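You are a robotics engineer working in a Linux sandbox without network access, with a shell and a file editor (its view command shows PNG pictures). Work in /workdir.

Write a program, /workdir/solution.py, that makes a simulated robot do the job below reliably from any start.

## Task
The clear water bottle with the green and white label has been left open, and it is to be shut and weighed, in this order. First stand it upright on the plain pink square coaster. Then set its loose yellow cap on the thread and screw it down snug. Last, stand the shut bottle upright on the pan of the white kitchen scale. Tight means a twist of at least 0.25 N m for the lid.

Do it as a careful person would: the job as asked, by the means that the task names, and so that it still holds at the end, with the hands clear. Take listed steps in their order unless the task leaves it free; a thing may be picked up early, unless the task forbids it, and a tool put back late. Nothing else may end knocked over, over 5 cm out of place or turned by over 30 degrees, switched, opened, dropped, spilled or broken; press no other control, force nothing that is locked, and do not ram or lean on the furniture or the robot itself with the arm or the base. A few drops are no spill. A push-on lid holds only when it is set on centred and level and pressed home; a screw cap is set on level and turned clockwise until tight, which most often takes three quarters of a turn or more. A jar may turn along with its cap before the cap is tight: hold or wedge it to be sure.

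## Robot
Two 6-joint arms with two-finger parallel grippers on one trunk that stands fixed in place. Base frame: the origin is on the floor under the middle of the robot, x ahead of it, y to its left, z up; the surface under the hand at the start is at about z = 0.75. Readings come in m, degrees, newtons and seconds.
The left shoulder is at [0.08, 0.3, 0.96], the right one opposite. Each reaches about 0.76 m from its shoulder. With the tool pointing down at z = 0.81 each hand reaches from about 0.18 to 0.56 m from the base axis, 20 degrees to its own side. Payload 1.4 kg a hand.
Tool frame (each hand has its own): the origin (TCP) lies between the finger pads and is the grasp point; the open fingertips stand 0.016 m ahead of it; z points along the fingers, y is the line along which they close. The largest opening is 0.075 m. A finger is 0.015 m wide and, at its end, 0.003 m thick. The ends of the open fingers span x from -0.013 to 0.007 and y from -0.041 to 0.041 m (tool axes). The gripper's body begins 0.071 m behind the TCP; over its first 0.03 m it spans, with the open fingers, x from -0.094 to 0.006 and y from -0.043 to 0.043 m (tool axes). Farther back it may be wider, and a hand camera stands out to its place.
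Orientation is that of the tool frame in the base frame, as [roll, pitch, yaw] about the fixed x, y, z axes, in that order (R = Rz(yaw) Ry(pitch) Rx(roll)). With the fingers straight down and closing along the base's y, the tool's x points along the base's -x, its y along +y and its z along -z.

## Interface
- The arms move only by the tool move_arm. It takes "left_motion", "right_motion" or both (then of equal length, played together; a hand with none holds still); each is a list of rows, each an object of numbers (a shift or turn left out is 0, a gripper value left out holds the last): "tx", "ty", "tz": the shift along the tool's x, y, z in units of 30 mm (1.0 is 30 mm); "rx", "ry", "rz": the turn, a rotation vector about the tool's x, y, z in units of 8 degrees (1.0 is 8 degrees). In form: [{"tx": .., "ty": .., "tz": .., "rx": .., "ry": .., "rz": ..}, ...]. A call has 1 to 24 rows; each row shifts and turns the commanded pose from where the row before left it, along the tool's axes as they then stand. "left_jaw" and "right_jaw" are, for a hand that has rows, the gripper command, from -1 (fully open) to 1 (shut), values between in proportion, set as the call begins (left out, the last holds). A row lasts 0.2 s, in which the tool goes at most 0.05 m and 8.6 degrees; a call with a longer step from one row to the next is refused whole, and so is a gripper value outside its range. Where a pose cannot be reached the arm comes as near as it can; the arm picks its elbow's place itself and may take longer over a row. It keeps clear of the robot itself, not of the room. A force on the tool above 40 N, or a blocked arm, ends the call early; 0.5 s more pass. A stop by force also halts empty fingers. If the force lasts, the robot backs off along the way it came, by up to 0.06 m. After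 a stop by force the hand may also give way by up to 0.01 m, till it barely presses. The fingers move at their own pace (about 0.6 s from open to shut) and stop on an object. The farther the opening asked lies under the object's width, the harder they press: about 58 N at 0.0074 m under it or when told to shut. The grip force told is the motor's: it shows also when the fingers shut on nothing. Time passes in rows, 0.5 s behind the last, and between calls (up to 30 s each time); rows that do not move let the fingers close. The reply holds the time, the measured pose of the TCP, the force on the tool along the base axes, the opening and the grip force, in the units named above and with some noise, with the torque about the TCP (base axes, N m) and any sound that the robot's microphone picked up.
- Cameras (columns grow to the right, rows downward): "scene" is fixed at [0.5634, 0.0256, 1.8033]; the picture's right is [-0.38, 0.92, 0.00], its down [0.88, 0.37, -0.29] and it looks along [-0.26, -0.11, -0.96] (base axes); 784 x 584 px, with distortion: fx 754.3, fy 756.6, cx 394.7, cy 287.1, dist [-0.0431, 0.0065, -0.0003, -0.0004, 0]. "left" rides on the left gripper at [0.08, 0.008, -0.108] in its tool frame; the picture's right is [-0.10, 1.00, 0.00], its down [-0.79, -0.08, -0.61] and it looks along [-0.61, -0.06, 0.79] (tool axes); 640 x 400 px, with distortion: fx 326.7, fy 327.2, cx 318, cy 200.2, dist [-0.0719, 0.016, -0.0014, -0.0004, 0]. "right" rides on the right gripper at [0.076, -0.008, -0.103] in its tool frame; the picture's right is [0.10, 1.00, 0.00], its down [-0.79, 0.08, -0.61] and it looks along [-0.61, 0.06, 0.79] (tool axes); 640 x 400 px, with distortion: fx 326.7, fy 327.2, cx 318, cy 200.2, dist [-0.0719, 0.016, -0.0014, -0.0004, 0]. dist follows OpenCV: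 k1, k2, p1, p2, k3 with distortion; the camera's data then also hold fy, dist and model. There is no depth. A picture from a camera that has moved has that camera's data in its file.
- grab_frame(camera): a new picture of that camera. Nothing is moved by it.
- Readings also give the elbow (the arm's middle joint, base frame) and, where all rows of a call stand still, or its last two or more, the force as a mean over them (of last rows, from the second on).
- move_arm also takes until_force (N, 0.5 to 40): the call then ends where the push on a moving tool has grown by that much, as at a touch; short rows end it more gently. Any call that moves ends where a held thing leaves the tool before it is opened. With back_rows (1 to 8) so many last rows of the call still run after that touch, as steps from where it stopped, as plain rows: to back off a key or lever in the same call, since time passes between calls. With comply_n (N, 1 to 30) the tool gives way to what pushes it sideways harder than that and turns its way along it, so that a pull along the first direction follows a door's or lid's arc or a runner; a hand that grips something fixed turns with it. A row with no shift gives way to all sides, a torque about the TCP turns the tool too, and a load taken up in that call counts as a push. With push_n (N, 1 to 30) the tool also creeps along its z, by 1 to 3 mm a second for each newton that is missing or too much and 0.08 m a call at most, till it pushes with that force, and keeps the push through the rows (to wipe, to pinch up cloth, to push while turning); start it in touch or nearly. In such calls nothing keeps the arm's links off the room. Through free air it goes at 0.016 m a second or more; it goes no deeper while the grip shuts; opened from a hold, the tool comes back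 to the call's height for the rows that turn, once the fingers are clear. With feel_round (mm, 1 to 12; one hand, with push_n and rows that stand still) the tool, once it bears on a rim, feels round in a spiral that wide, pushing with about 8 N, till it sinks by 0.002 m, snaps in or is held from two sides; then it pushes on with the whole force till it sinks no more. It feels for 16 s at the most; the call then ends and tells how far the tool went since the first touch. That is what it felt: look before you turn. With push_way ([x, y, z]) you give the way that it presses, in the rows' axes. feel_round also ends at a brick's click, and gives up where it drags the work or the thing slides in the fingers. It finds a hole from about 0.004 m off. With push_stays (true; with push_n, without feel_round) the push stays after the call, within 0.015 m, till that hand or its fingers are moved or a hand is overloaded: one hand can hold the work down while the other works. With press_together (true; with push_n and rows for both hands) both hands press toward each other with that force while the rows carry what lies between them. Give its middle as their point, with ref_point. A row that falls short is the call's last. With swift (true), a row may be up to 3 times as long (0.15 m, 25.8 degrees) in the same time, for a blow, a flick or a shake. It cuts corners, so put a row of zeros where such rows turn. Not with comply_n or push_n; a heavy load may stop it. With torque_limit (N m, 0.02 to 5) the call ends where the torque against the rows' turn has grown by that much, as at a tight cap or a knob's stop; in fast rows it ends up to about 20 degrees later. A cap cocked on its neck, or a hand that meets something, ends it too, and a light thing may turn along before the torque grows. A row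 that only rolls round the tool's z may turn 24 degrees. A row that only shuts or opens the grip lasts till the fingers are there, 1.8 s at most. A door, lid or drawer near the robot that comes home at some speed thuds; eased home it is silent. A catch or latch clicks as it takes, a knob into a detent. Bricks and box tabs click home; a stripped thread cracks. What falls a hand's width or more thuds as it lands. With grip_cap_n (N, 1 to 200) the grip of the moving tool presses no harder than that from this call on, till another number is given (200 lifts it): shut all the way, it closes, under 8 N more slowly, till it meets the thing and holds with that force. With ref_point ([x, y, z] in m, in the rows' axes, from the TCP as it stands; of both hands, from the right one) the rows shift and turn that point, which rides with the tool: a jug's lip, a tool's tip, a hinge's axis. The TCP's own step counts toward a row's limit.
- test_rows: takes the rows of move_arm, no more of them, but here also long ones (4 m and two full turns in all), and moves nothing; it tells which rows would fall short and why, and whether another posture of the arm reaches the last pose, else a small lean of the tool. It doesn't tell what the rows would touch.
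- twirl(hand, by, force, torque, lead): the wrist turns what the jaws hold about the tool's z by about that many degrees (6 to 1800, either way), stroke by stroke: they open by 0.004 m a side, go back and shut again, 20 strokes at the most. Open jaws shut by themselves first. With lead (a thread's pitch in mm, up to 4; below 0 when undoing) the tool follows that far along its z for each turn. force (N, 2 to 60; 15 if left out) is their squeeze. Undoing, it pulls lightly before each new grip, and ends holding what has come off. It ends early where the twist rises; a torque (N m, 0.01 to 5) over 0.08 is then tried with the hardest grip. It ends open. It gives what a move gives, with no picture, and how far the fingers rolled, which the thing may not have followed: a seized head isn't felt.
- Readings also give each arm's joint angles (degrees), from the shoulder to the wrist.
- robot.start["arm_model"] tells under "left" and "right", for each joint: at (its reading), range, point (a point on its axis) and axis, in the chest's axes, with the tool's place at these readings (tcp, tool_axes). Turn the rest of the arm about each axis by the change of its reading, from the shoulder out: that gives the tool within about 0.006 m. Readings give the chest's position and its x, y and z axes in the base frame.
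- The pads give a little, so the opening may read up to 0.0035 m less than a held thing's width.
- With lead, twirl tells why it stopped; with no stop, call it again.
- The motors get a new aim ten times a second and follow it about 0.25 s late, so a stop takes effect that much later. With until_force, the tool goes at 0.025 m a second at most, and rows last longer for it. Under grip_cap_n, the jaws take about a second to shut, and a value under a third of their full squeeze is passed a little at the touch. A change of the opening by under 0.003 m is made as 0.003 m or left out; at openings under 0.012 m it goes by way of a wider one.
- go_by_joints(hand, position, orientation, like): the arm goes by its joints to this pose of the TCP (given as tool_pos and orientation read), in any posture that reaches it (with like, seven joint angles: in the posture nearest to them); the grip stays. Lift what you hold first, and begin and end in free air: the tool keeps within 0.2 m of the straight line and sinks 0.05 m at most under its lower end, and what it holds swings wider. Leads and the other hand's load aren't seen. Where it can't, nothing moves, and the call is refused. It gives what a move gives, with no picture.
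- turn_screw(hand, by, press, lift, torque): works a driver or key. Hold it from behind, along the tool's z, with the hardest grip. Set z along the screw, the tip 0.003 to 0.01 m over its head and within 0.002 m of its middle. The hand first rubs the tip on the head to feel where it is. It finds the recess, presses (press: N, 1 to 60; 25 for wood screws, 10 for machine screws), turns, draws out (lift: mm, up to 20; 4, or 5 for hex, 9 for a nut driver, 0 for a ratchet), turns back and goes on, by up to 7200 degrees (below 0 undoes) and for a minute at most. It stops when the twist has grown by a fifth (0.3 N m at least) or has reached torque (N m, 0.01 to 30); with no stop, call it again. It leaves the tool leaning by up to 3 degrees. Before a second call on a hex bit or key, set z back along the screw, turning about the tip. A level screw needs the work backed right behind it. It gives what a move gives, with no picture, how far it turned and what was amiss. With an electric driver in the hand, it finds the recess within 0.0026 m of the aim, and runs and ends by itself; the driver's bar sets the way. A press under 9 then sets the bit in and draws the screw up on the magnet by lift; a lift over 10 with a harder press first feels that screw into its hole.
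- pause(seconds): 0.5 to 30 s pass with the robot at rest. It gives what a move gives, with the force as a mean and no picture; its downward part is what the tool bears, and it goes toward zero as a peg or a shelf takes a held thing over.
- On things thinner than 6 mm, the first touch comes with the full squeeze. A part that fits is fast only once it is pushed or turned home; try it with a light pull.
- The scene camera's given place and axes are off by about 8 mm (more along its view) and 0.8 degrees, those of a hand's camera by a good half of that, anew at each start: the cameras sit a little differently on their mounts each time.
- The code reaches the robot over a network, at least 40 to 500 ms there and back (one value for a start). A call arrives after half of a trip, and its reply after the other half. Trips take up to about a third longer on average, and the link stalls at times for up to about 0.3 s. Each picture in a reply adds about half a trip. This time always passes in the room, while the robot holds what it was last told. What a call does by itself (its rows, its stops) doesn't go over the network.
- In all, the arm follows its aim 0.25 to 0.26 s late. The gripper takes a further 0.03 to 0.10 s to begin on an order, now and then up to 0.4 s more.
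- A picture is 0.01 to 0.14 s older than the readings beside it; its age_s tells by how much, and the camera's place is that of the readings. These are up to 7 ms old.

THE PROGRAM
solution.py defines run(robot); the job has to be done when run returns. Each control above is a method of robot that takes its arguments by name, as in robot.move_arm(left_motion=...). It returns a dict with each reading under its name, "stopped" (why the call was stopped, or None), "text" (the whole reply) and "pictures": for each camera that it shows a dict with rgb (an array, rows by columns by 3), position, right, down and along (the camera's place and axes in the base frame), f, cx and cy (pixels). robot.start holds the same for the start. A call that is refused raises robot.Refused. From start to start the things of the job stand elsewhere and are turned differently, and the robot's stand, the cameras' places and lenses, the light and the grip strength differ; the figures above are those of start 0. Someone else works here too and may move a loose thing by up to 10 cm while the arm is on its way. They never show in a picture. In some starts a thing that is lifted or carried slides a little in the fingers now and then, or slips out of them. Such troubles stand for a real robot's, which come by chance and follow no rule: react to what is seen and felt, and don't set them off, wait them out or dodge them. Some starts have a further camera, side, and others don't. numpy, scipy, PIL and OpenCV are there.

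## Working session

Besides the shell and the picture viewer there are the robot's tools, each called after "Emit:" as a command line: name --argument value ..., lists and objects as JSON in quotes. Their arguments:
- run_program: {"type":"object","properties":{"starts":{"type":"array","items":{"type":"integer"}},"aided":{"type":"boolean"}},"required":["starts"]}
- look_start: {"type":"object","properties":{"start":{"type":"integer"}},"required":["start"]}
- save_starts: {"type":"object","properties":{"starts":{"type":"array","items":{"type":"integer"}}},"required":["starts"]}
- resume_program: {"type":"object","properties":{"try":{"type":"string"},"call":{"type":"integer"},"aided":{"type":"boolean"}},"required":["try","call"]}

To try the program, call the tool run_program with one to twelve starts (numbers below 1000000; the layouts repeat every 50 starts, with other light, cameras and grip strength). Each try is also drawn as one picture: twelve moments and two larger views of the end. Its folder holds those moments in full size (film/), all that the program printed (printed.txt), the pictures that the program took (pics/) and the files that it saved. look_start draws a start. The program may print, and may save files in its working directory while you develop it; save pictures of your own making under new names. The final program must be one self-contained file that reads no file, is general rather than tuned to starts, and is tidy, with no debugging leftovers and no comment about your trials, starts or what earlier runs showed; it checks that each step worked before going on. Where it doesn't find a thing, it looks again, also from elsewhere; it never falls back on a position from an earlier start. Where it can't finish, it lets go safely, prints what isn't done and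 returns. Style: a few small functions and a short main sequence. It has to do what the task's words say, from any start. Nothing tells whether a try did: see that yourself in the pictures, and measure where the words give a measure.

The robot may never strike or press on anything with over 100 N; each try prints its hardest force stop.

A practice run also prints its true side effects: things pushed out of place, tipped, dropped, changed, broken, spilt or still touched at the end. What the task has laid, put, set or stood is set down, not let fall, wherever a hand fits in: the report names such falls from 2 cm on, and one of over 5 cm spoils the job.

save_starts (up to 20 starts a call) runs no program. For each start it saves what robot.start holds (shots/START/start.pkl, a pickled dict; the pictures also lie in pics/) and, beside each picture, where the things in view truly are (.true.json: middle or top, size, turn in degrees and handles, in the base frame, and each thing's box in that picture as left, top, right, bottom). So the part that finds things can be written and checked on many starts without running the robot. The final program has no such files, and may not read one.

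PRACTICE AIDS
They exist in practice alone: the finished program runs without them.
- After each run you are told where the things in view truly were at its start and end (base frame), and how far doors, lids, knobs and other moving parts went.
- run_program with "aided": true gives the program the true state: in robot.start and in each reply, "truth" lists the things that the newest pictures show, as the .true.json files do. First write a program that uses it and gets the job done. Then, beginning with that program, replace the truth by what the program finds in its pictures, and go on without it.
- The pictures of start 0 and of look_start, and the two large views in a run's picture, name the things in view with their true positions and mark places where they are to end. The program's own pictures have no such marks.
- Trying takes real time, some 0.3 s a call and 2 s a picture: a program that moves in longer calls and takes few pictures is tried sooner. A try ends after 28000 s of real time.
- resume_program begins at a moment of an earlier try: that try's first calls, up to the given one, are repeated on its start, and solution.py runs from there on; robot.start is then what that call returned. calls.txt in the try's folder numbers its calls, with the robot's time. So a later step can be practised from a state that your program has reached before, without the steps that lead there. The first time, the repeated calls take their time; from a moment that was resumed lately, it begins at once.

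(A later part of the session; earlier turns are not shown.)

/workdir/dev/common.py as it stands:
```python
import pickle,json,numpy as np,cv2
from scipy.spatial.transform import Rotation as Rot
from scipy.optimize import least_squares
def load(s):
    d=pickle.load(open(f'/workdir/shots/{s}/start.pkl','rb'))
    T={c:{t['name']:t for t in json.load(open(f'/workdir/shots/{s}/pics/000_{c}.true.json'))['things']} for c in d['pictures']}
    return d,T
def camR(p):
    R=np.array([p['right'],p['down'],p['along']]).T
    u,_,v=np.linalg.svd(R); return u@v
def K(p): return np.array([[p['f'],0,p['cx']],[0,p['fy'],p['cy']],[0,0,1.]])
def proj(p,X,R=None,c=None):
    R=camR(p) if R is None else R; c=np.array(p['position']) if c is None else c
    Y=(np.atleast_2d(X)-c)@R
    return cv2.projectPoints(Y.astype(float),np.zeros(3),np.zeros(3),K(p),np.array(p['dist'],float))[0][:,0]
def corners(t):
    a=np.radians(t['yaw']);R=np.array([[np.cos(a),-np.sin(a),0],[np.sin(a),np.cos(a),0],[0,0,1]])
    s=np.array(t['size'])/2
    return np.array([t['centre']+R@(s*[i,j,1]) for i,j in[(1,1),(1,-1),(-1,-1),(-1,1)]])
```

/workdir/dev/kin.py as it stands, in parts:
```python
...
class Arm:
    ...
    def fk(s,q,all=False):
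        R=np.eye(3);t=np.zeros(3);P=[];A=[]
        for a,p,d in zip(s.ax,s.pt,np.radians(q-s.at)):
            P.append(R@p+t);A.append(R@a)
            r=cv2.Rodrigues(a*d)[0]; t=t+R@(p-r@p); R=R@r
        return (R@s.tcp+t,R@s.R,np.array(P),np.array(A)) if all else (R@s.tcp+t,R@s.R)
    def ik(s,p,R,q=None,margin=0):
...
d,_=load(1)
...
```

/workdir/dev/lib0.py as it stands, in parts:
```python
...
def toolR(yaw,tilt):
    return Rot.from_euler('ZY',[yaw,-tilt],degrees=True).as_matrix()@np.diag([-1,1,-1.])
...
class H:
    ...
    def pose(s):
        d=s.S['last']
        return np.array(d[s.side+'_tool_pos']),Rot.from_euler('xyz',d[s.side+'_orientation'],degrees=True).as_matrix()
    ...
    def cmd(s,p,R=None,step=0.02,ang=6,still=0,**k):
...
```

```bash
cd /workdir/runs/003_start1; ls . pics film; cat printed.txt | cut -c1-220 | head -60; head -20 calls.txt
```

```text
.:
calls.txt
film
film.png
l1.pkl
l2.pkl
l3.pkl
l4.pkl
pics
printed.txt
r1.pkl
r2.pkl
s2.pkl
solution.py

film:
00_0s.png
01_6s.png
02_12s.png
03_12s.png
04_17s.png
05_22s.png
06_27s.png
07_34s.png
08_39s.png
09_39s.png
10_40s.png
11_40s.png

pics:
000_left.json
000_left.png
000_right.json
000_right.png
000_scene.json
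000_scene.png
000_side.json
000_side.png
005_left.json
005_left.png
010_left.json
010_left.png
037_left.json
037_left.png
039_left.json
039_left.png
045_right.json
045_right.png
050_right.json
050_right.png
051_scene.json
051_scene.png
/workdir/runs/003_start1 True <class 'dict'> ['Refused', '__class__', '__copy__', '__deepcopy__', '__delattr__', '__dict__', '__dir__', '__doc__', '__eq__', '__firstlineno__', '__format__', '__ge__', '__getattr__', '__ge
1.0 left at [0.396  0.3005 0.9083] err mm [-1.4  0.4 -7.1] deg [0. 1. 0.] F [-2.4, -1.2, -2.7] T [0.04, -0.07, 0.04] gap 0.0749 0.2
time_s: 1.0
left_tool_pos: [0.396, 0.3005, 0.9083]
left_orientation: [179.5, -0.8, 179.5]
left_wrist_force: [-2.4, -1.2, -2.7]
left_torque: [0.04, -0.07, 0.04]
left_finger_gap: 0.0749
left_finger_force: 0.2
left_joint angles: [0.2, 26.0, 0.0, 89.0, 65.7, 90.5, -0.3]
left_elbow: [0.1961, 0.2999, 1.1968]
right_tool_pos: [0.3985, -0.3029, 0.8847]
right_orientation: [-179.6, 0.3, 180.0]
right_wrist_force: [0.0, 1.0, 0.5]
right_torque: [0.01, -0.04, 0.0]
right_finger_gap: 0.0749
right_finger_force: 0.0
right_joint angles: [-0.3, 26.8, 0.0, 93.2, 59.7, 90.4, -0.3]
right_elbow: [0.1991, -0.3012, 1.1959]
left joints allow a turn about the tool's z of: [120.0, -120.0]
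chest position: [0.0001, -0.0001, 0.9598]
chest axes: [[1.0, 0.0, 0.0], [0.0, 1.0, 0.0], [0.0, 0.0, 1.0]]
head pan, tilt: [7.4, 58.3] [] 0.7804203033447266
3.1 left at [0.4992 0.2733 0.8432] err mm [1.1 1.1 6.6] deg [-0.  -0.5  0.2] F [-0.9, 0.7, 2.0] T [0.0, 0.09, 0.01] gap 0.0749 0.2
3.9 left at [0.4978 0.2726 0.8361] err mm [0.9 1.5 6.1] deg [-0.1 -0.3  0.4] F [0.6, 1.1, 1.2] T [0.0, 0.06, 0.04] gap 0.0749 0.0
4.8 left at [0.4983 0.2719 0.8357] err mm [1.1 1.2 5.1] deg [-0.2 -0.4  0.4] F [0.4, 0.2, 1.8] T [0.02, 0.03, 0.04] gap 0.0749 0.2
l1 [('lid', [0.533, 0.27, 0.756], -90.0, 0), ('water bottle', [0.681, 0.06, 0.856], -51.0, 0), ('pink pulp coaster', [0.478, 0.065, 0.751], -114.0, 0)]
6.2 left at [0.529  0.2706 0.7888] err mm [-4.   0.6  2.8] deg [ 0.1  0.4 -0. ] F [-3.9, 1.0, 2.0] T [0.03, 0.1, 0.02] gap 0.0749 0.1
7.2 left at [0.5346 0.2702 0.787 ] err mm [-2.4  0.8  3.8] deg [ 0.1  0.2 -0.1] F [1.7, 0.6, 0.4] T [-0.07, 0.1, -0.02] gap 0.0749 0.0
8.0 left at [0.536  0.2696 0.787 ] err mm [0.6 0.4 4.8] deg [-0.  -0.5 -0.2] F [1.8, 0.0, 0.8] T [0.02, 0.07, -0.01] gap 0.0749 0.1
l2 [('lid', [0.533, 0.27, 0.756], -90.0, 0), ('water bottle', [0.681, 0.06, 0.856], -51.0, 0), ('pink pulp coaster', [0.478, 0.065, 0.751], -114.0, 0)]
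9.1 left at [0.5356 0.2695 0.7861] err mm [-1.8  0.3  3.9] deg [-0.  -0.3 -0.2] F [-6.4, -0.3, 0.9] T [0.03, -0.1, 0.0] gap 0.0749 0.1
9.9 left at [0.5389 0.27   0.7865] err mm [-0.5  0.8  4.3] deg [-0.  -0.5 -0.1] F [-7.1, 0.0, 0.7] T [0.0, -0.05, 0.06] gap 0.0749 0.0
10.9 left at [0.5414 0.2693 0.7869] err mm [-0.   0.1  4.7] deg [-0.  -0.6 -0.2] F [-5.2, 0.4, 0.2] T [-0.03, -0.11, 0.0] gap 0.0749 0.0
11.7 left at [0.5414 0.2693 0.787 ] err mm [2.  0.1 4.8] deg [-0.  -0.6 -0.2] F [-2.4, -0.4, 1.2] T [-0.01, -0.02, 0.05] gap 0.0749 0.1
12.7 left at [0.5392 0.2689 0.7854] err mm [ 1.8 -0.3  3.2] deg [-0.  -0.3 -0.2] F [5.8, 0.6, 0.0] T [-0.04, 0.1, -0.04] gap 0.0749 0.1
13.6 left at [0.535  0.2692 0.7821] err mm [-0.4 -0.  -0.1] deg [ 0.   0.3 -0.2] F [2.0, 0.4, -0.1] T [0.03, 0.04, 0.01] gap 0.0749 0.1
14.4 left at [0.532  0.2696 0.7794] err mm [-1.4  0.4 -2.8] deg [ 0.   0.6 -0.2] F [3.3, -0.9, -1.2] T [0.01, 0.1, -0.01] gap 0.0749 0.2
15.2 left at [0.532  0.271  0.7792] err mm [-1.4 -0.2 -3. ] deg [ 0.   0.6 -0.1] F [0.8, -0.4, -0.2] T [0.04, 0.01, -0.01] gap 0.0749 0.1
16.1 left at [0.5316 0.272  0.7787] err mm [-1.8 -1.2 -3.5] deg [ 0.   0.7 -0.1] F [3.5, -1.0, -1.1] T [-0.01, 0.08, 0.07] gap 0.0749 0.1
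16.9 left at [0.5318 0.2744 0.7788] err mm [-1.6 -0.8 -3.4] deg [0.1 0.7 0. ] F [3.6, -0.5, -0.5] T [-0.01, 0.05, 0.06] gap 0.0749 0.0
17.7 left at [0.5316 0.2736 0.7788] err mm [-1.8  0.4 -3.4] deg [ 0.1  0.7 -0.1] F [1.4, 0.4, -1.6] T [0.02, -0.02, 0.01] gap 0.0749 0.0
18.6 left at [0.5316 0.2728 0.7787] err mm [-1.8  1.6 -3.5] deg [ 0.1  0.6 -0.1] F [1.8, -0.3, -0.5] T [0.01, 0.03, 0.02] gap 0.0749 0.0
19.4 left at [0.5317 0.2716 0.7788] err mm [-1.7  2.4 -3.4] deg [ 0.1  0.6 -0.2] F [0.8, 1.3, -1.0] T [0.05, -0.02, -0.08] gap 0.0749 0.0
20.2 left at [0.5317 0.2705 0.779 ] err mm [-1.7  1.3 -5.2] deg [ 0.1  0.6 -0.3] F [2.9, -0.2, -1.3] T [0.05, 0.0, -0.02] gap 0.0749 0.2
21.1 left at [0.5313 0.2704 0.7789] err mm [-2.1  1.2 -7.3] deg [ 0.1  0.7 -0.3] F [0.4, 0.3, -3.0] T [0.01, -0.04, -0.04] gap 0.0749 0.1
21.9 left at [0.5312 0.2705 0.7807] err mm [-2.2  1.3 -7.5] deg [ 0.1  0.7 -0.3] F [1.3, 0.4, -2.4] T [0.02, -0.03, -0.01] gap 0.0749 0.0
22.8 left at [0.5309 0.2708 0.7819] err mm [-2.5  1.6 -8.3] deg [ 0.1  0.7 -0.3] F [-0.2, 0.7, -1.7] T [0.01, -0.06, 0.02] gap 0.0749 0.1
23.6 left at [0.5309 0.2709 0.7818] err mm [-2.5  1.7 -6.4] deg [ 0.1  0.7 -0.2] F [1.7, -0.1, -0.9] T [-0.01, -0.03, 0.03] gap 0.0749 0.0
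24.4 left at [0.5309 0.271  0.7817] err mm [-2.5  1.8 -4.5] deg [ 0.1  0.7 -0.2] F [1.2, 0.4, -2.1] T [0.05, 0.01, 0.0] gap 0.0749 0.1
25.3 left at [0.5309 0.2706 0.7817] err mm [-2.5  1.4 -2.5] deg [ 0.1  0.7 -0.3] F [1.1, 0.6, -1.2] T [0.03, 0.06, -0.03] gap 0.0749 0.0
26.1 left at [0.5318 0.2703 0.7819] err mm [-1.6  1.1 -0.3] deg [ 0.   0.5 -0.3] F [0.4, 1.6, 0.4] T [0.01, 0.05, 0.03] gap 0.0749 0.1
27.4 left at [0.5336 0.2697 0.7825] err mm [0.2 0.5 0.3] deg [ 0. -0. -0.] F [0.1, 0.8, 1.4] T [-0.03, 0.02, -0.02] gap 0.0315 0.0
l3 [('lid', [0.533, 0.27, 0.756], -90.0, 0), ('water bottle', [0.681, 0.06, 0.856], -51.0, 0), ('pink pulp coaster', [0.478, 0.065, 0.751], -114.0, 0)]
28.6 left at [0.5336 0.2697 0.7825] err mm [0.2 0.5 0.3] deg [ 0. -0. -0.] F [-0.7, 0.4, 0.2] T [0.01, -0.01, -0.02] gap 0.0 38.6
l4 [('lid', [0.533, 0.27, 0.756], -90.0, 0), ('water bottle', [0.681, 0.06, 0.856], -51.0, 0), ('pink pulp coaster', [0.478, 0.065, 0.751], -114.0, 0)]
taken
29.9 right at [ 0.3964 -0.3023  0.9079] err mm [-2.   0.4 -6.8] deg [-0.   1.   0.1] F [-0.9, 0.1, -2.5] T [0.02, -0.04, 0.0] gap 0.0749 0.1
33.9 right at [ 0.5597 -0.014   0.8825] err mm [-0.2 -3.8  2.5] deg [ 0.   0.4 -0.4] F [-5.7, -3.8, 3.0] T [0.01, 0.09, -0.02] gap 0.0749 0.0
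34.8 right at [ 0.5597 -0.0103  0.8786] err mm [-0.4 -3.9  1.1] deg [ 0.2  0.5 -0.6] F [-6.4, -4.7, 3.4] T [0.01, 0.1, -0.08] gap 0.0749 0.1
1 1.0 s move_arm
2 3.1 s move_arm
3 3.9 s move_arm
4 4.8 s move_arm
5 4.9 s grab_frame
6 6.2 s move_arm
7 7.2 s move_arm
8 8.0 s move_arm
9 8.1 s grab_frame
10 9.1 s move_arm
11 9.9 s move_arm
12 10.9 s move_arm
13 11.7 s move_arm
14 12.7 s move_arm
15 13.6 s move_arm
16 14.4 s move_arm
17 15.2 s move_arm
18 16.1 s move_arm
19 16.9 s move_arm
20 17.7 s move_arm
```

View /workdir/runs/003_start1/film.png

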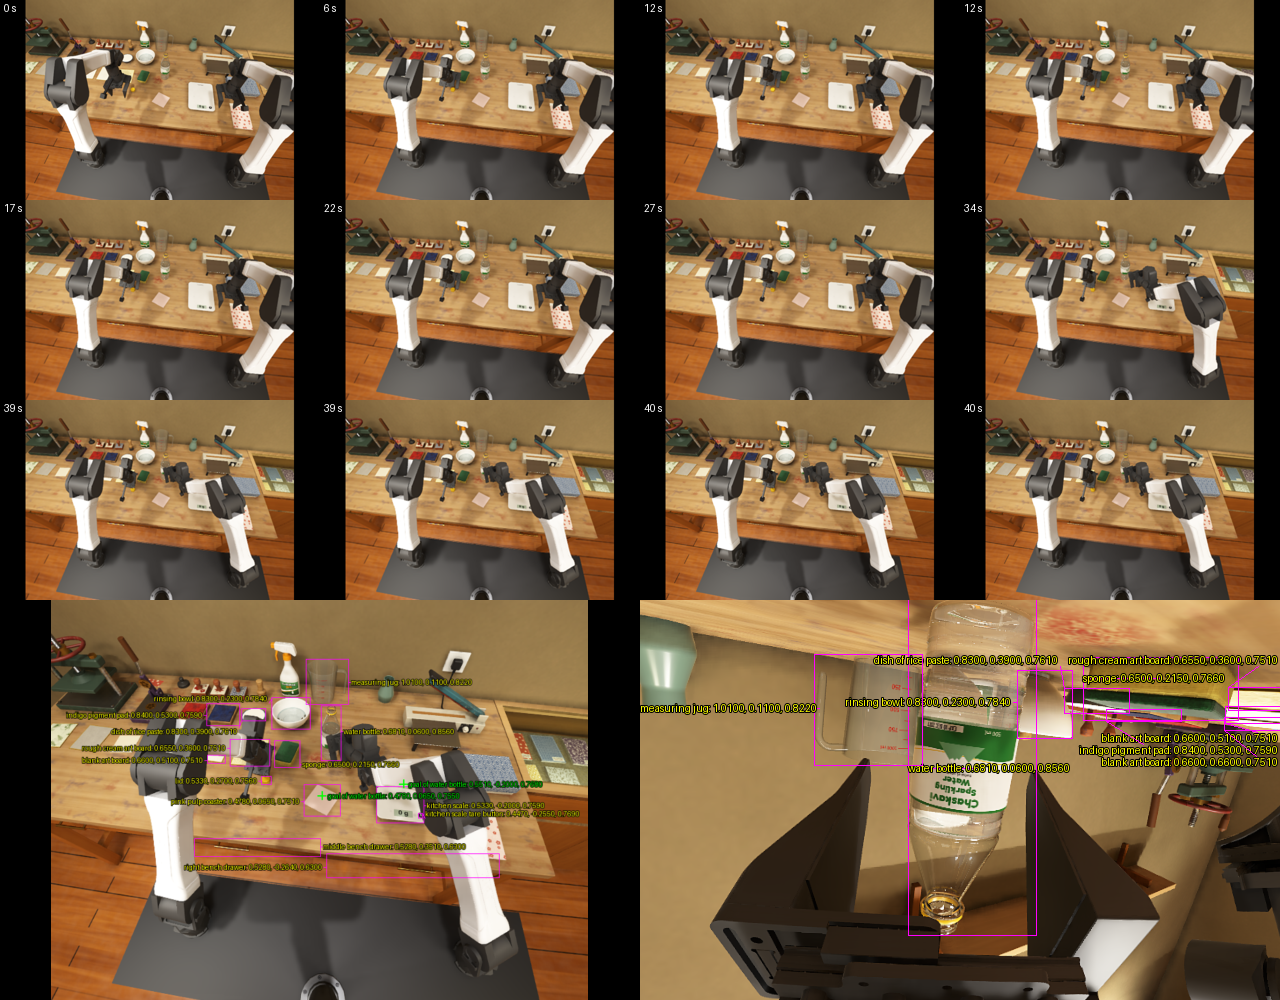

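```bash
cd /workdir; cat > dev/mont.py <<'E'
import sys
from PIL import Image
out=sys.argv[1]; cols=int(sys.argv[2]); sc=float(sys.argv[3]); fs=sys.argv[4:]
ims=[Image.open(f).convert('RGB') for f in fs]
ims=[i.rotate(180) if i.size==(640,400) else i for i in ims]
w,h=int(640*sc),int(400*sc)
W=Image.new('RGB',(cols*w,((len(ims)+cols-1)//cols)*h))
for k,i in enumerate(ims):
    s=min(w/i.width,h/i.height)
    W.paste(i.resize((int(i.width*s),int(i.height*s)),Image.LANCZOS),((k%cols)*w,(k//cols)*h))
W.save(out)
E
cd runs/003_start1/pics; python3 ../../../dev/mont.py /workdir/pics/a.png 2 1.2 005_left.png 010_left.png 037_left.png 039_left.png 045_right.png 050_right.png
```

```text
(no output)
```

View /workdir/pics/a.png

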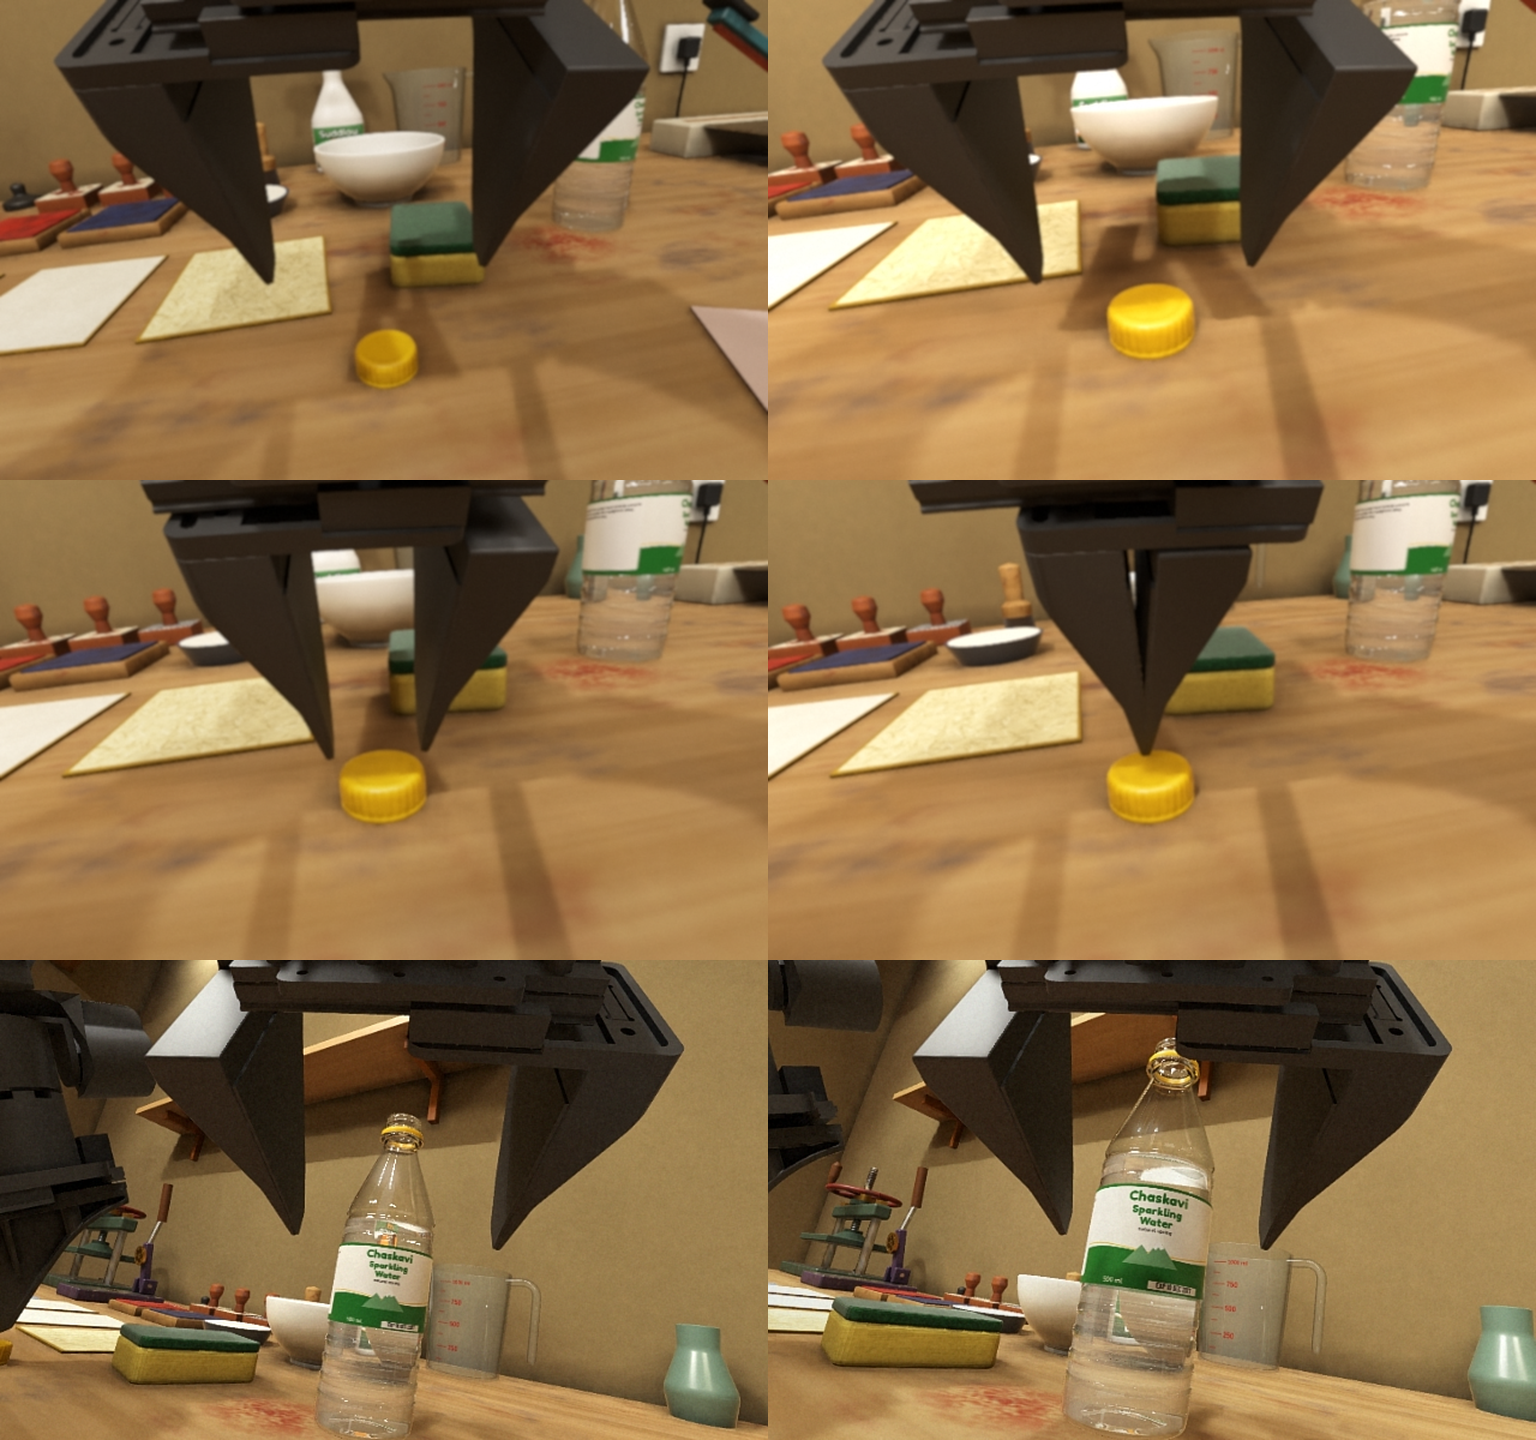

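```bash
cd /workdir; sed -n '/^class Arm/,/return q,np.linalg.norm(e)/p' dev/kin.py > dev/lib1.py
cat > dev/p2.py <<'E'
def run(robot):
    S={'last':robot.start};L=H(robot,'left',S);R=H(robot,'right',S)
    log=[]
    for h,p,Q in [(L,[.42,.1,1.0],toolR(-30,35)),(L,[.48,.3,.82],toolR(0,30)),(R,[.45,-.2,.92],toolR(10,75))]:
        A=Arm(robot.start['arm_model'][h.side]); h.rep=lambda:0
        h.cmd(np.array(p),Q); q0,e=A.ik(np.array(p),Q)
        for amp in [0,2,2.3,2.1,1.9,1.7,1.5,1.2,.9,.6,.3,0,-.5,-1,-1.3,-1.6,-1.9,-2.2,-2,-1.7,-1.4,-1,-.5,0,.5,1,1.5]:
            q=q0+amp*np.array([1,1,-1,1,1,1.]);P,Q=A.fk(q);d=h.cmd(P,Q,step=.008)
            qm,_=A.ik(*h.pose(),q); qr=np.array(d[h.side+'_joint angles'])[[0,1,3,4,5,6]]
            print(h.side,amp,np.round(qm-q0,2),'lag',np.round(q-qm,2),'read-ik',np.round(qr-qm,1),d[h.side+'_wrist_force'],d[h.side+'_torque'])
        if h is L and p[2]<.9: h.cmd(np.array([.4,.35,.9]),toolR(0,0))
E
cat dev/lib0.py dev/lib1.py dev/p2.py > solution.py
```

```text
(no output)
```

Emit:
run_program --starts '[1]' --aided true

```text
start 1: the program ran to its end; ended at 81 s after 85 calls; force stops 0; side effects: none; picture: runs/004_start1/film.png
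truly, at the start (base frame, m): water bottle middle [0.681, 0.06, 0.856], turned -51.0 degrees; pink pulp coaster middle [0.478, 0.065, 0.751], turned -114.0 degrees; kitchen scale pan top [0.551, -0.2, 0.768], turned -90.0 degrees; kitchen scale tare button middle [0.447, -0.255, 0.769], slid to -0.0 (shut 0.0, open 0.002); lid middle [0.533, 0.27, 0.756], turned -90.0 degrees; pink cards in an open sleeve middle [0.42, -0.45, 0.751], turned -90.0 degrees; kitchen scale middle [0.533, -0.2, 0.759], turned -90.0 degrees; right bench drawer middle [0.528, -0.264, 0.63], slid to 0.0 (shut 0.0, open 0.36); middle bench drawer middle [0.528, 0.351, 0.63], slid to 0.0 (shut 0.0, open 0.36); sponge middle [0.65, 0.215, 0.766]; rough cream art board middle [0.655, 0.36, 0.751], turned -88.0 degrees; blue wave gift box lid middle [0.64, -0.49, 0.779], turned -88.0 degrees; blue wave gift box middle [0.64, -0.49, 0.77], turned -88.0 degrees; blank art board middle [0.66, 0.51, 0.751], turned -92.0 degrees
truly, at the end (base frame, m): water bottle middle [0.681, 0.06, 0.856], turned -51.0 degrees; pink pulp coaster middle [0.478, 0.065, 0.751], turned -114.0 degrees; kitchen scale pan top [0.551, -0.2, 0.768], turned -90.0 degrees; kitchen scale tare button middle [0.447, -0.255, 0.769], slid to -0.0 (shut 0.0, open 0.002); kitchen scale middle [0.533, -0.2, 0.759], turned -90.0 degrees; lid middle [0.533, 0.27, 0.756], turned -90.0 degrees; right bench drawer middle [0.528, -0.264, 0.63], slid to 0.0 (shut 0.0, open 0.36); pink cards in an open sleeve middle [0.42, -0.45, 0.751], turned -90.0 degrees; rough cream art board middle [0.655, 0.36, 0.751], turned -88.0 degrees; middle bench drawer middle [0.528, 0.351, 0.63], slid to 0.0 (shut 0.0, open 0.36); sponge middle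 [0.65, 0.215, 0.766]; blank art board middle [0.66, 0.51, 0.751], turned -92.0 degrees; blue wave gift box lid middle [0.64, -0.49, 0.779], turned -88.0 degrees; blue wave gift box middle [0.64, -0.49, 0.77], turned -88.0 degrees; blank art board middle [0.66, 0.66, 0.751], turned -87.0 degrees
truly, parts that move: kitchen scale tare button slides from 0 (shut) to 2 (open) mm: -0 at the start, -0 to -0 on the way, -0 at the end; right bench drawer slides from 0 (shut) to 360 (open) mm: 0 at the start, 0 to 0 on the way, 0 at the end; middle bench drawer slides from 0 (shut) to 360 (open) mm: 0 at the start, 0 to 0 on the way, 0 at the end
5]
right -0.5 [-0.29  0.12  0.11 -0.24 -0.18 -0.08] lag [-0.21 -0.62  0.39 -0.26 -0.32 -0.42] read-ik [ 0.  -0.  -0.1  0.1 -0.  -0. ] [3.2, 2.1, -1.3] [0.03, 0.05, -0.03]
right -1 [-1.09 -0.61  0.51 -0.34 -1.28 -0.78] lag [ 0.09 -0.39  0.49 -0.66  0.28 -0.22] read-ik [ 0.  -0.1  0.1 -0.1  0.2  0.1] [2.8, 2.8, -1.1] [0.0, 0.05, -0.02]
right -1.3 [-1.13 -0.71  0.96 -1.3  -1.18 -1.1 ] lag [-0.17 -0.59  0.34  0.   -0.12 -0.2 ] read-ik [-0.  0.  0. -0. -0. -0.] [1.8, 1.2, 0.2] [0.0, 0.06, -0.02]
right -1.6 [-1.35 -1.16  1.04 -1.25 -1.39 -1.17] lag [-0.25 -0.44  0.56 -0.35 -0.21 -0.43] read-ik [-0.  -0.  -0.   0.   0.1  0.1] [4.8, 2.1, -2.4] [0.02, 0.04, -0.05]
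right -1.9 [-1.59 -1.15  1.18 -1.42 -1.39 -1.51] lag [-0.31 -0.75  0.72 -0.48 -0.51 -0.39] read-ik [ 0.  -0.   0.   0.1 -0.   0. ] [1.7, 2.3, -2.2] [-0.01, 0.05, -0.05]
right -2.2 [-2.09 -1.64  1.64 -1.73 -2.12 -2.05] lag [-0.11 -0.56  0.56 -0.47 -0.08 -0.15] read-ik [ 0.  -0.   0.1  0.   0.   0. ] [1.6, 0.7, 1.1] [0.05, 0.09, -0.11]
right -2 [-2.04 -1.66  1.62 -1.59 -2.07 -2.01] lag [ 0.04 -0.34  0.38 -0.41  0.07  0.01] read-ik [-0.  -0.   0.1 -0.   0.1  0. ] [0.9, -0.2, -0.9] [0.03, -0.03, 0.02]
right -1.7 [-1.81 -1.59  1.69 -1.81 -1.95 -1.98] lag [ 0.11 -0.11  0.01  0.11  0.25  0.28] read-ik [ 0.1  0.   0.  -0.1  0.  -0. ] [1.3, -0.2, 0.9] [-0.03, 0.01, 0.03]
right -1.4 [-1.61 -1.53  1.55 -1.21 -1.42 -1.46] lag [ 0.21  0.13 -0.15 -0.19  0.02  0.06] read-ik [-0.  -0.1  0.  -0.  -0.1 -0.1] [-1.6, -2.0, 0.8] [-0.01, -0.05, 0.02]
right -1 [-1.39 -1.39  1.58 -1.25 -1.32 -1.18] lag [ 0.39  0.39 -0.58  0.25  0.32  0.18] read-ik [ 0.  0.  0.  0.  0. -0.] [-2.7, -1.6, 0.6] [-0.03, 0.0, 0.02]
right -0.5 [-0.98 -0.81  0.76 -0.6  -1.06 -0.79] lag [ 0.48  0.31 -0.26  0.1   0.56  0.29] read-ik [-0.1 -0.1  0.  -0.  -0.1 -0. ] [-2.5, -1.2, 0.0] [-0.03, -0.05, 0.04]
right 0 [-0.16 -0.31  0.62 -0.41 -0.14 -0.16] lag [ 0.16  0.31 -0.62  0.41  0.14  0.16] read-ik [ 0.   0.   0.1 -0.1  0.   0. ] [-3.0, -2.2, 0.5] [-0.03, -0.04, 0.05]
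right 0.5 [ 0.06  0.15  0.06  0.2  -0.07  0.19] lag [ 0.44  0.35 -0.56  0.3   0.57  0.31] read-ik [-0.   0.1  0.  -0.  -0.  -0. ] [-2.2, -1.8, 0.7] [-0.03, 0.0, 0.07]
right 1 [ 0.78  0.57 -0.56  0.82  0.85  0.83] lag [ 0.22  0.43 -0.44  0.18  0.15  0.17] read-ik [-0.  -0.1  0.1 -0.   0.  -0. ] [-2.5, -2.1, 1.7] [-0.04, 0.0, 0.09]
right 1.5 [ 1.14  1.11 -0.99  1.1   0.95  1.24] lag [ 0.36  0.39 -0.51  0.4   0.55  0.26] read-ik [ 0.   0.  -0.   0.1  0.   0. ] [-0.6, -1.2, 0.0] [-0.05, 0.0, 0.0]
```

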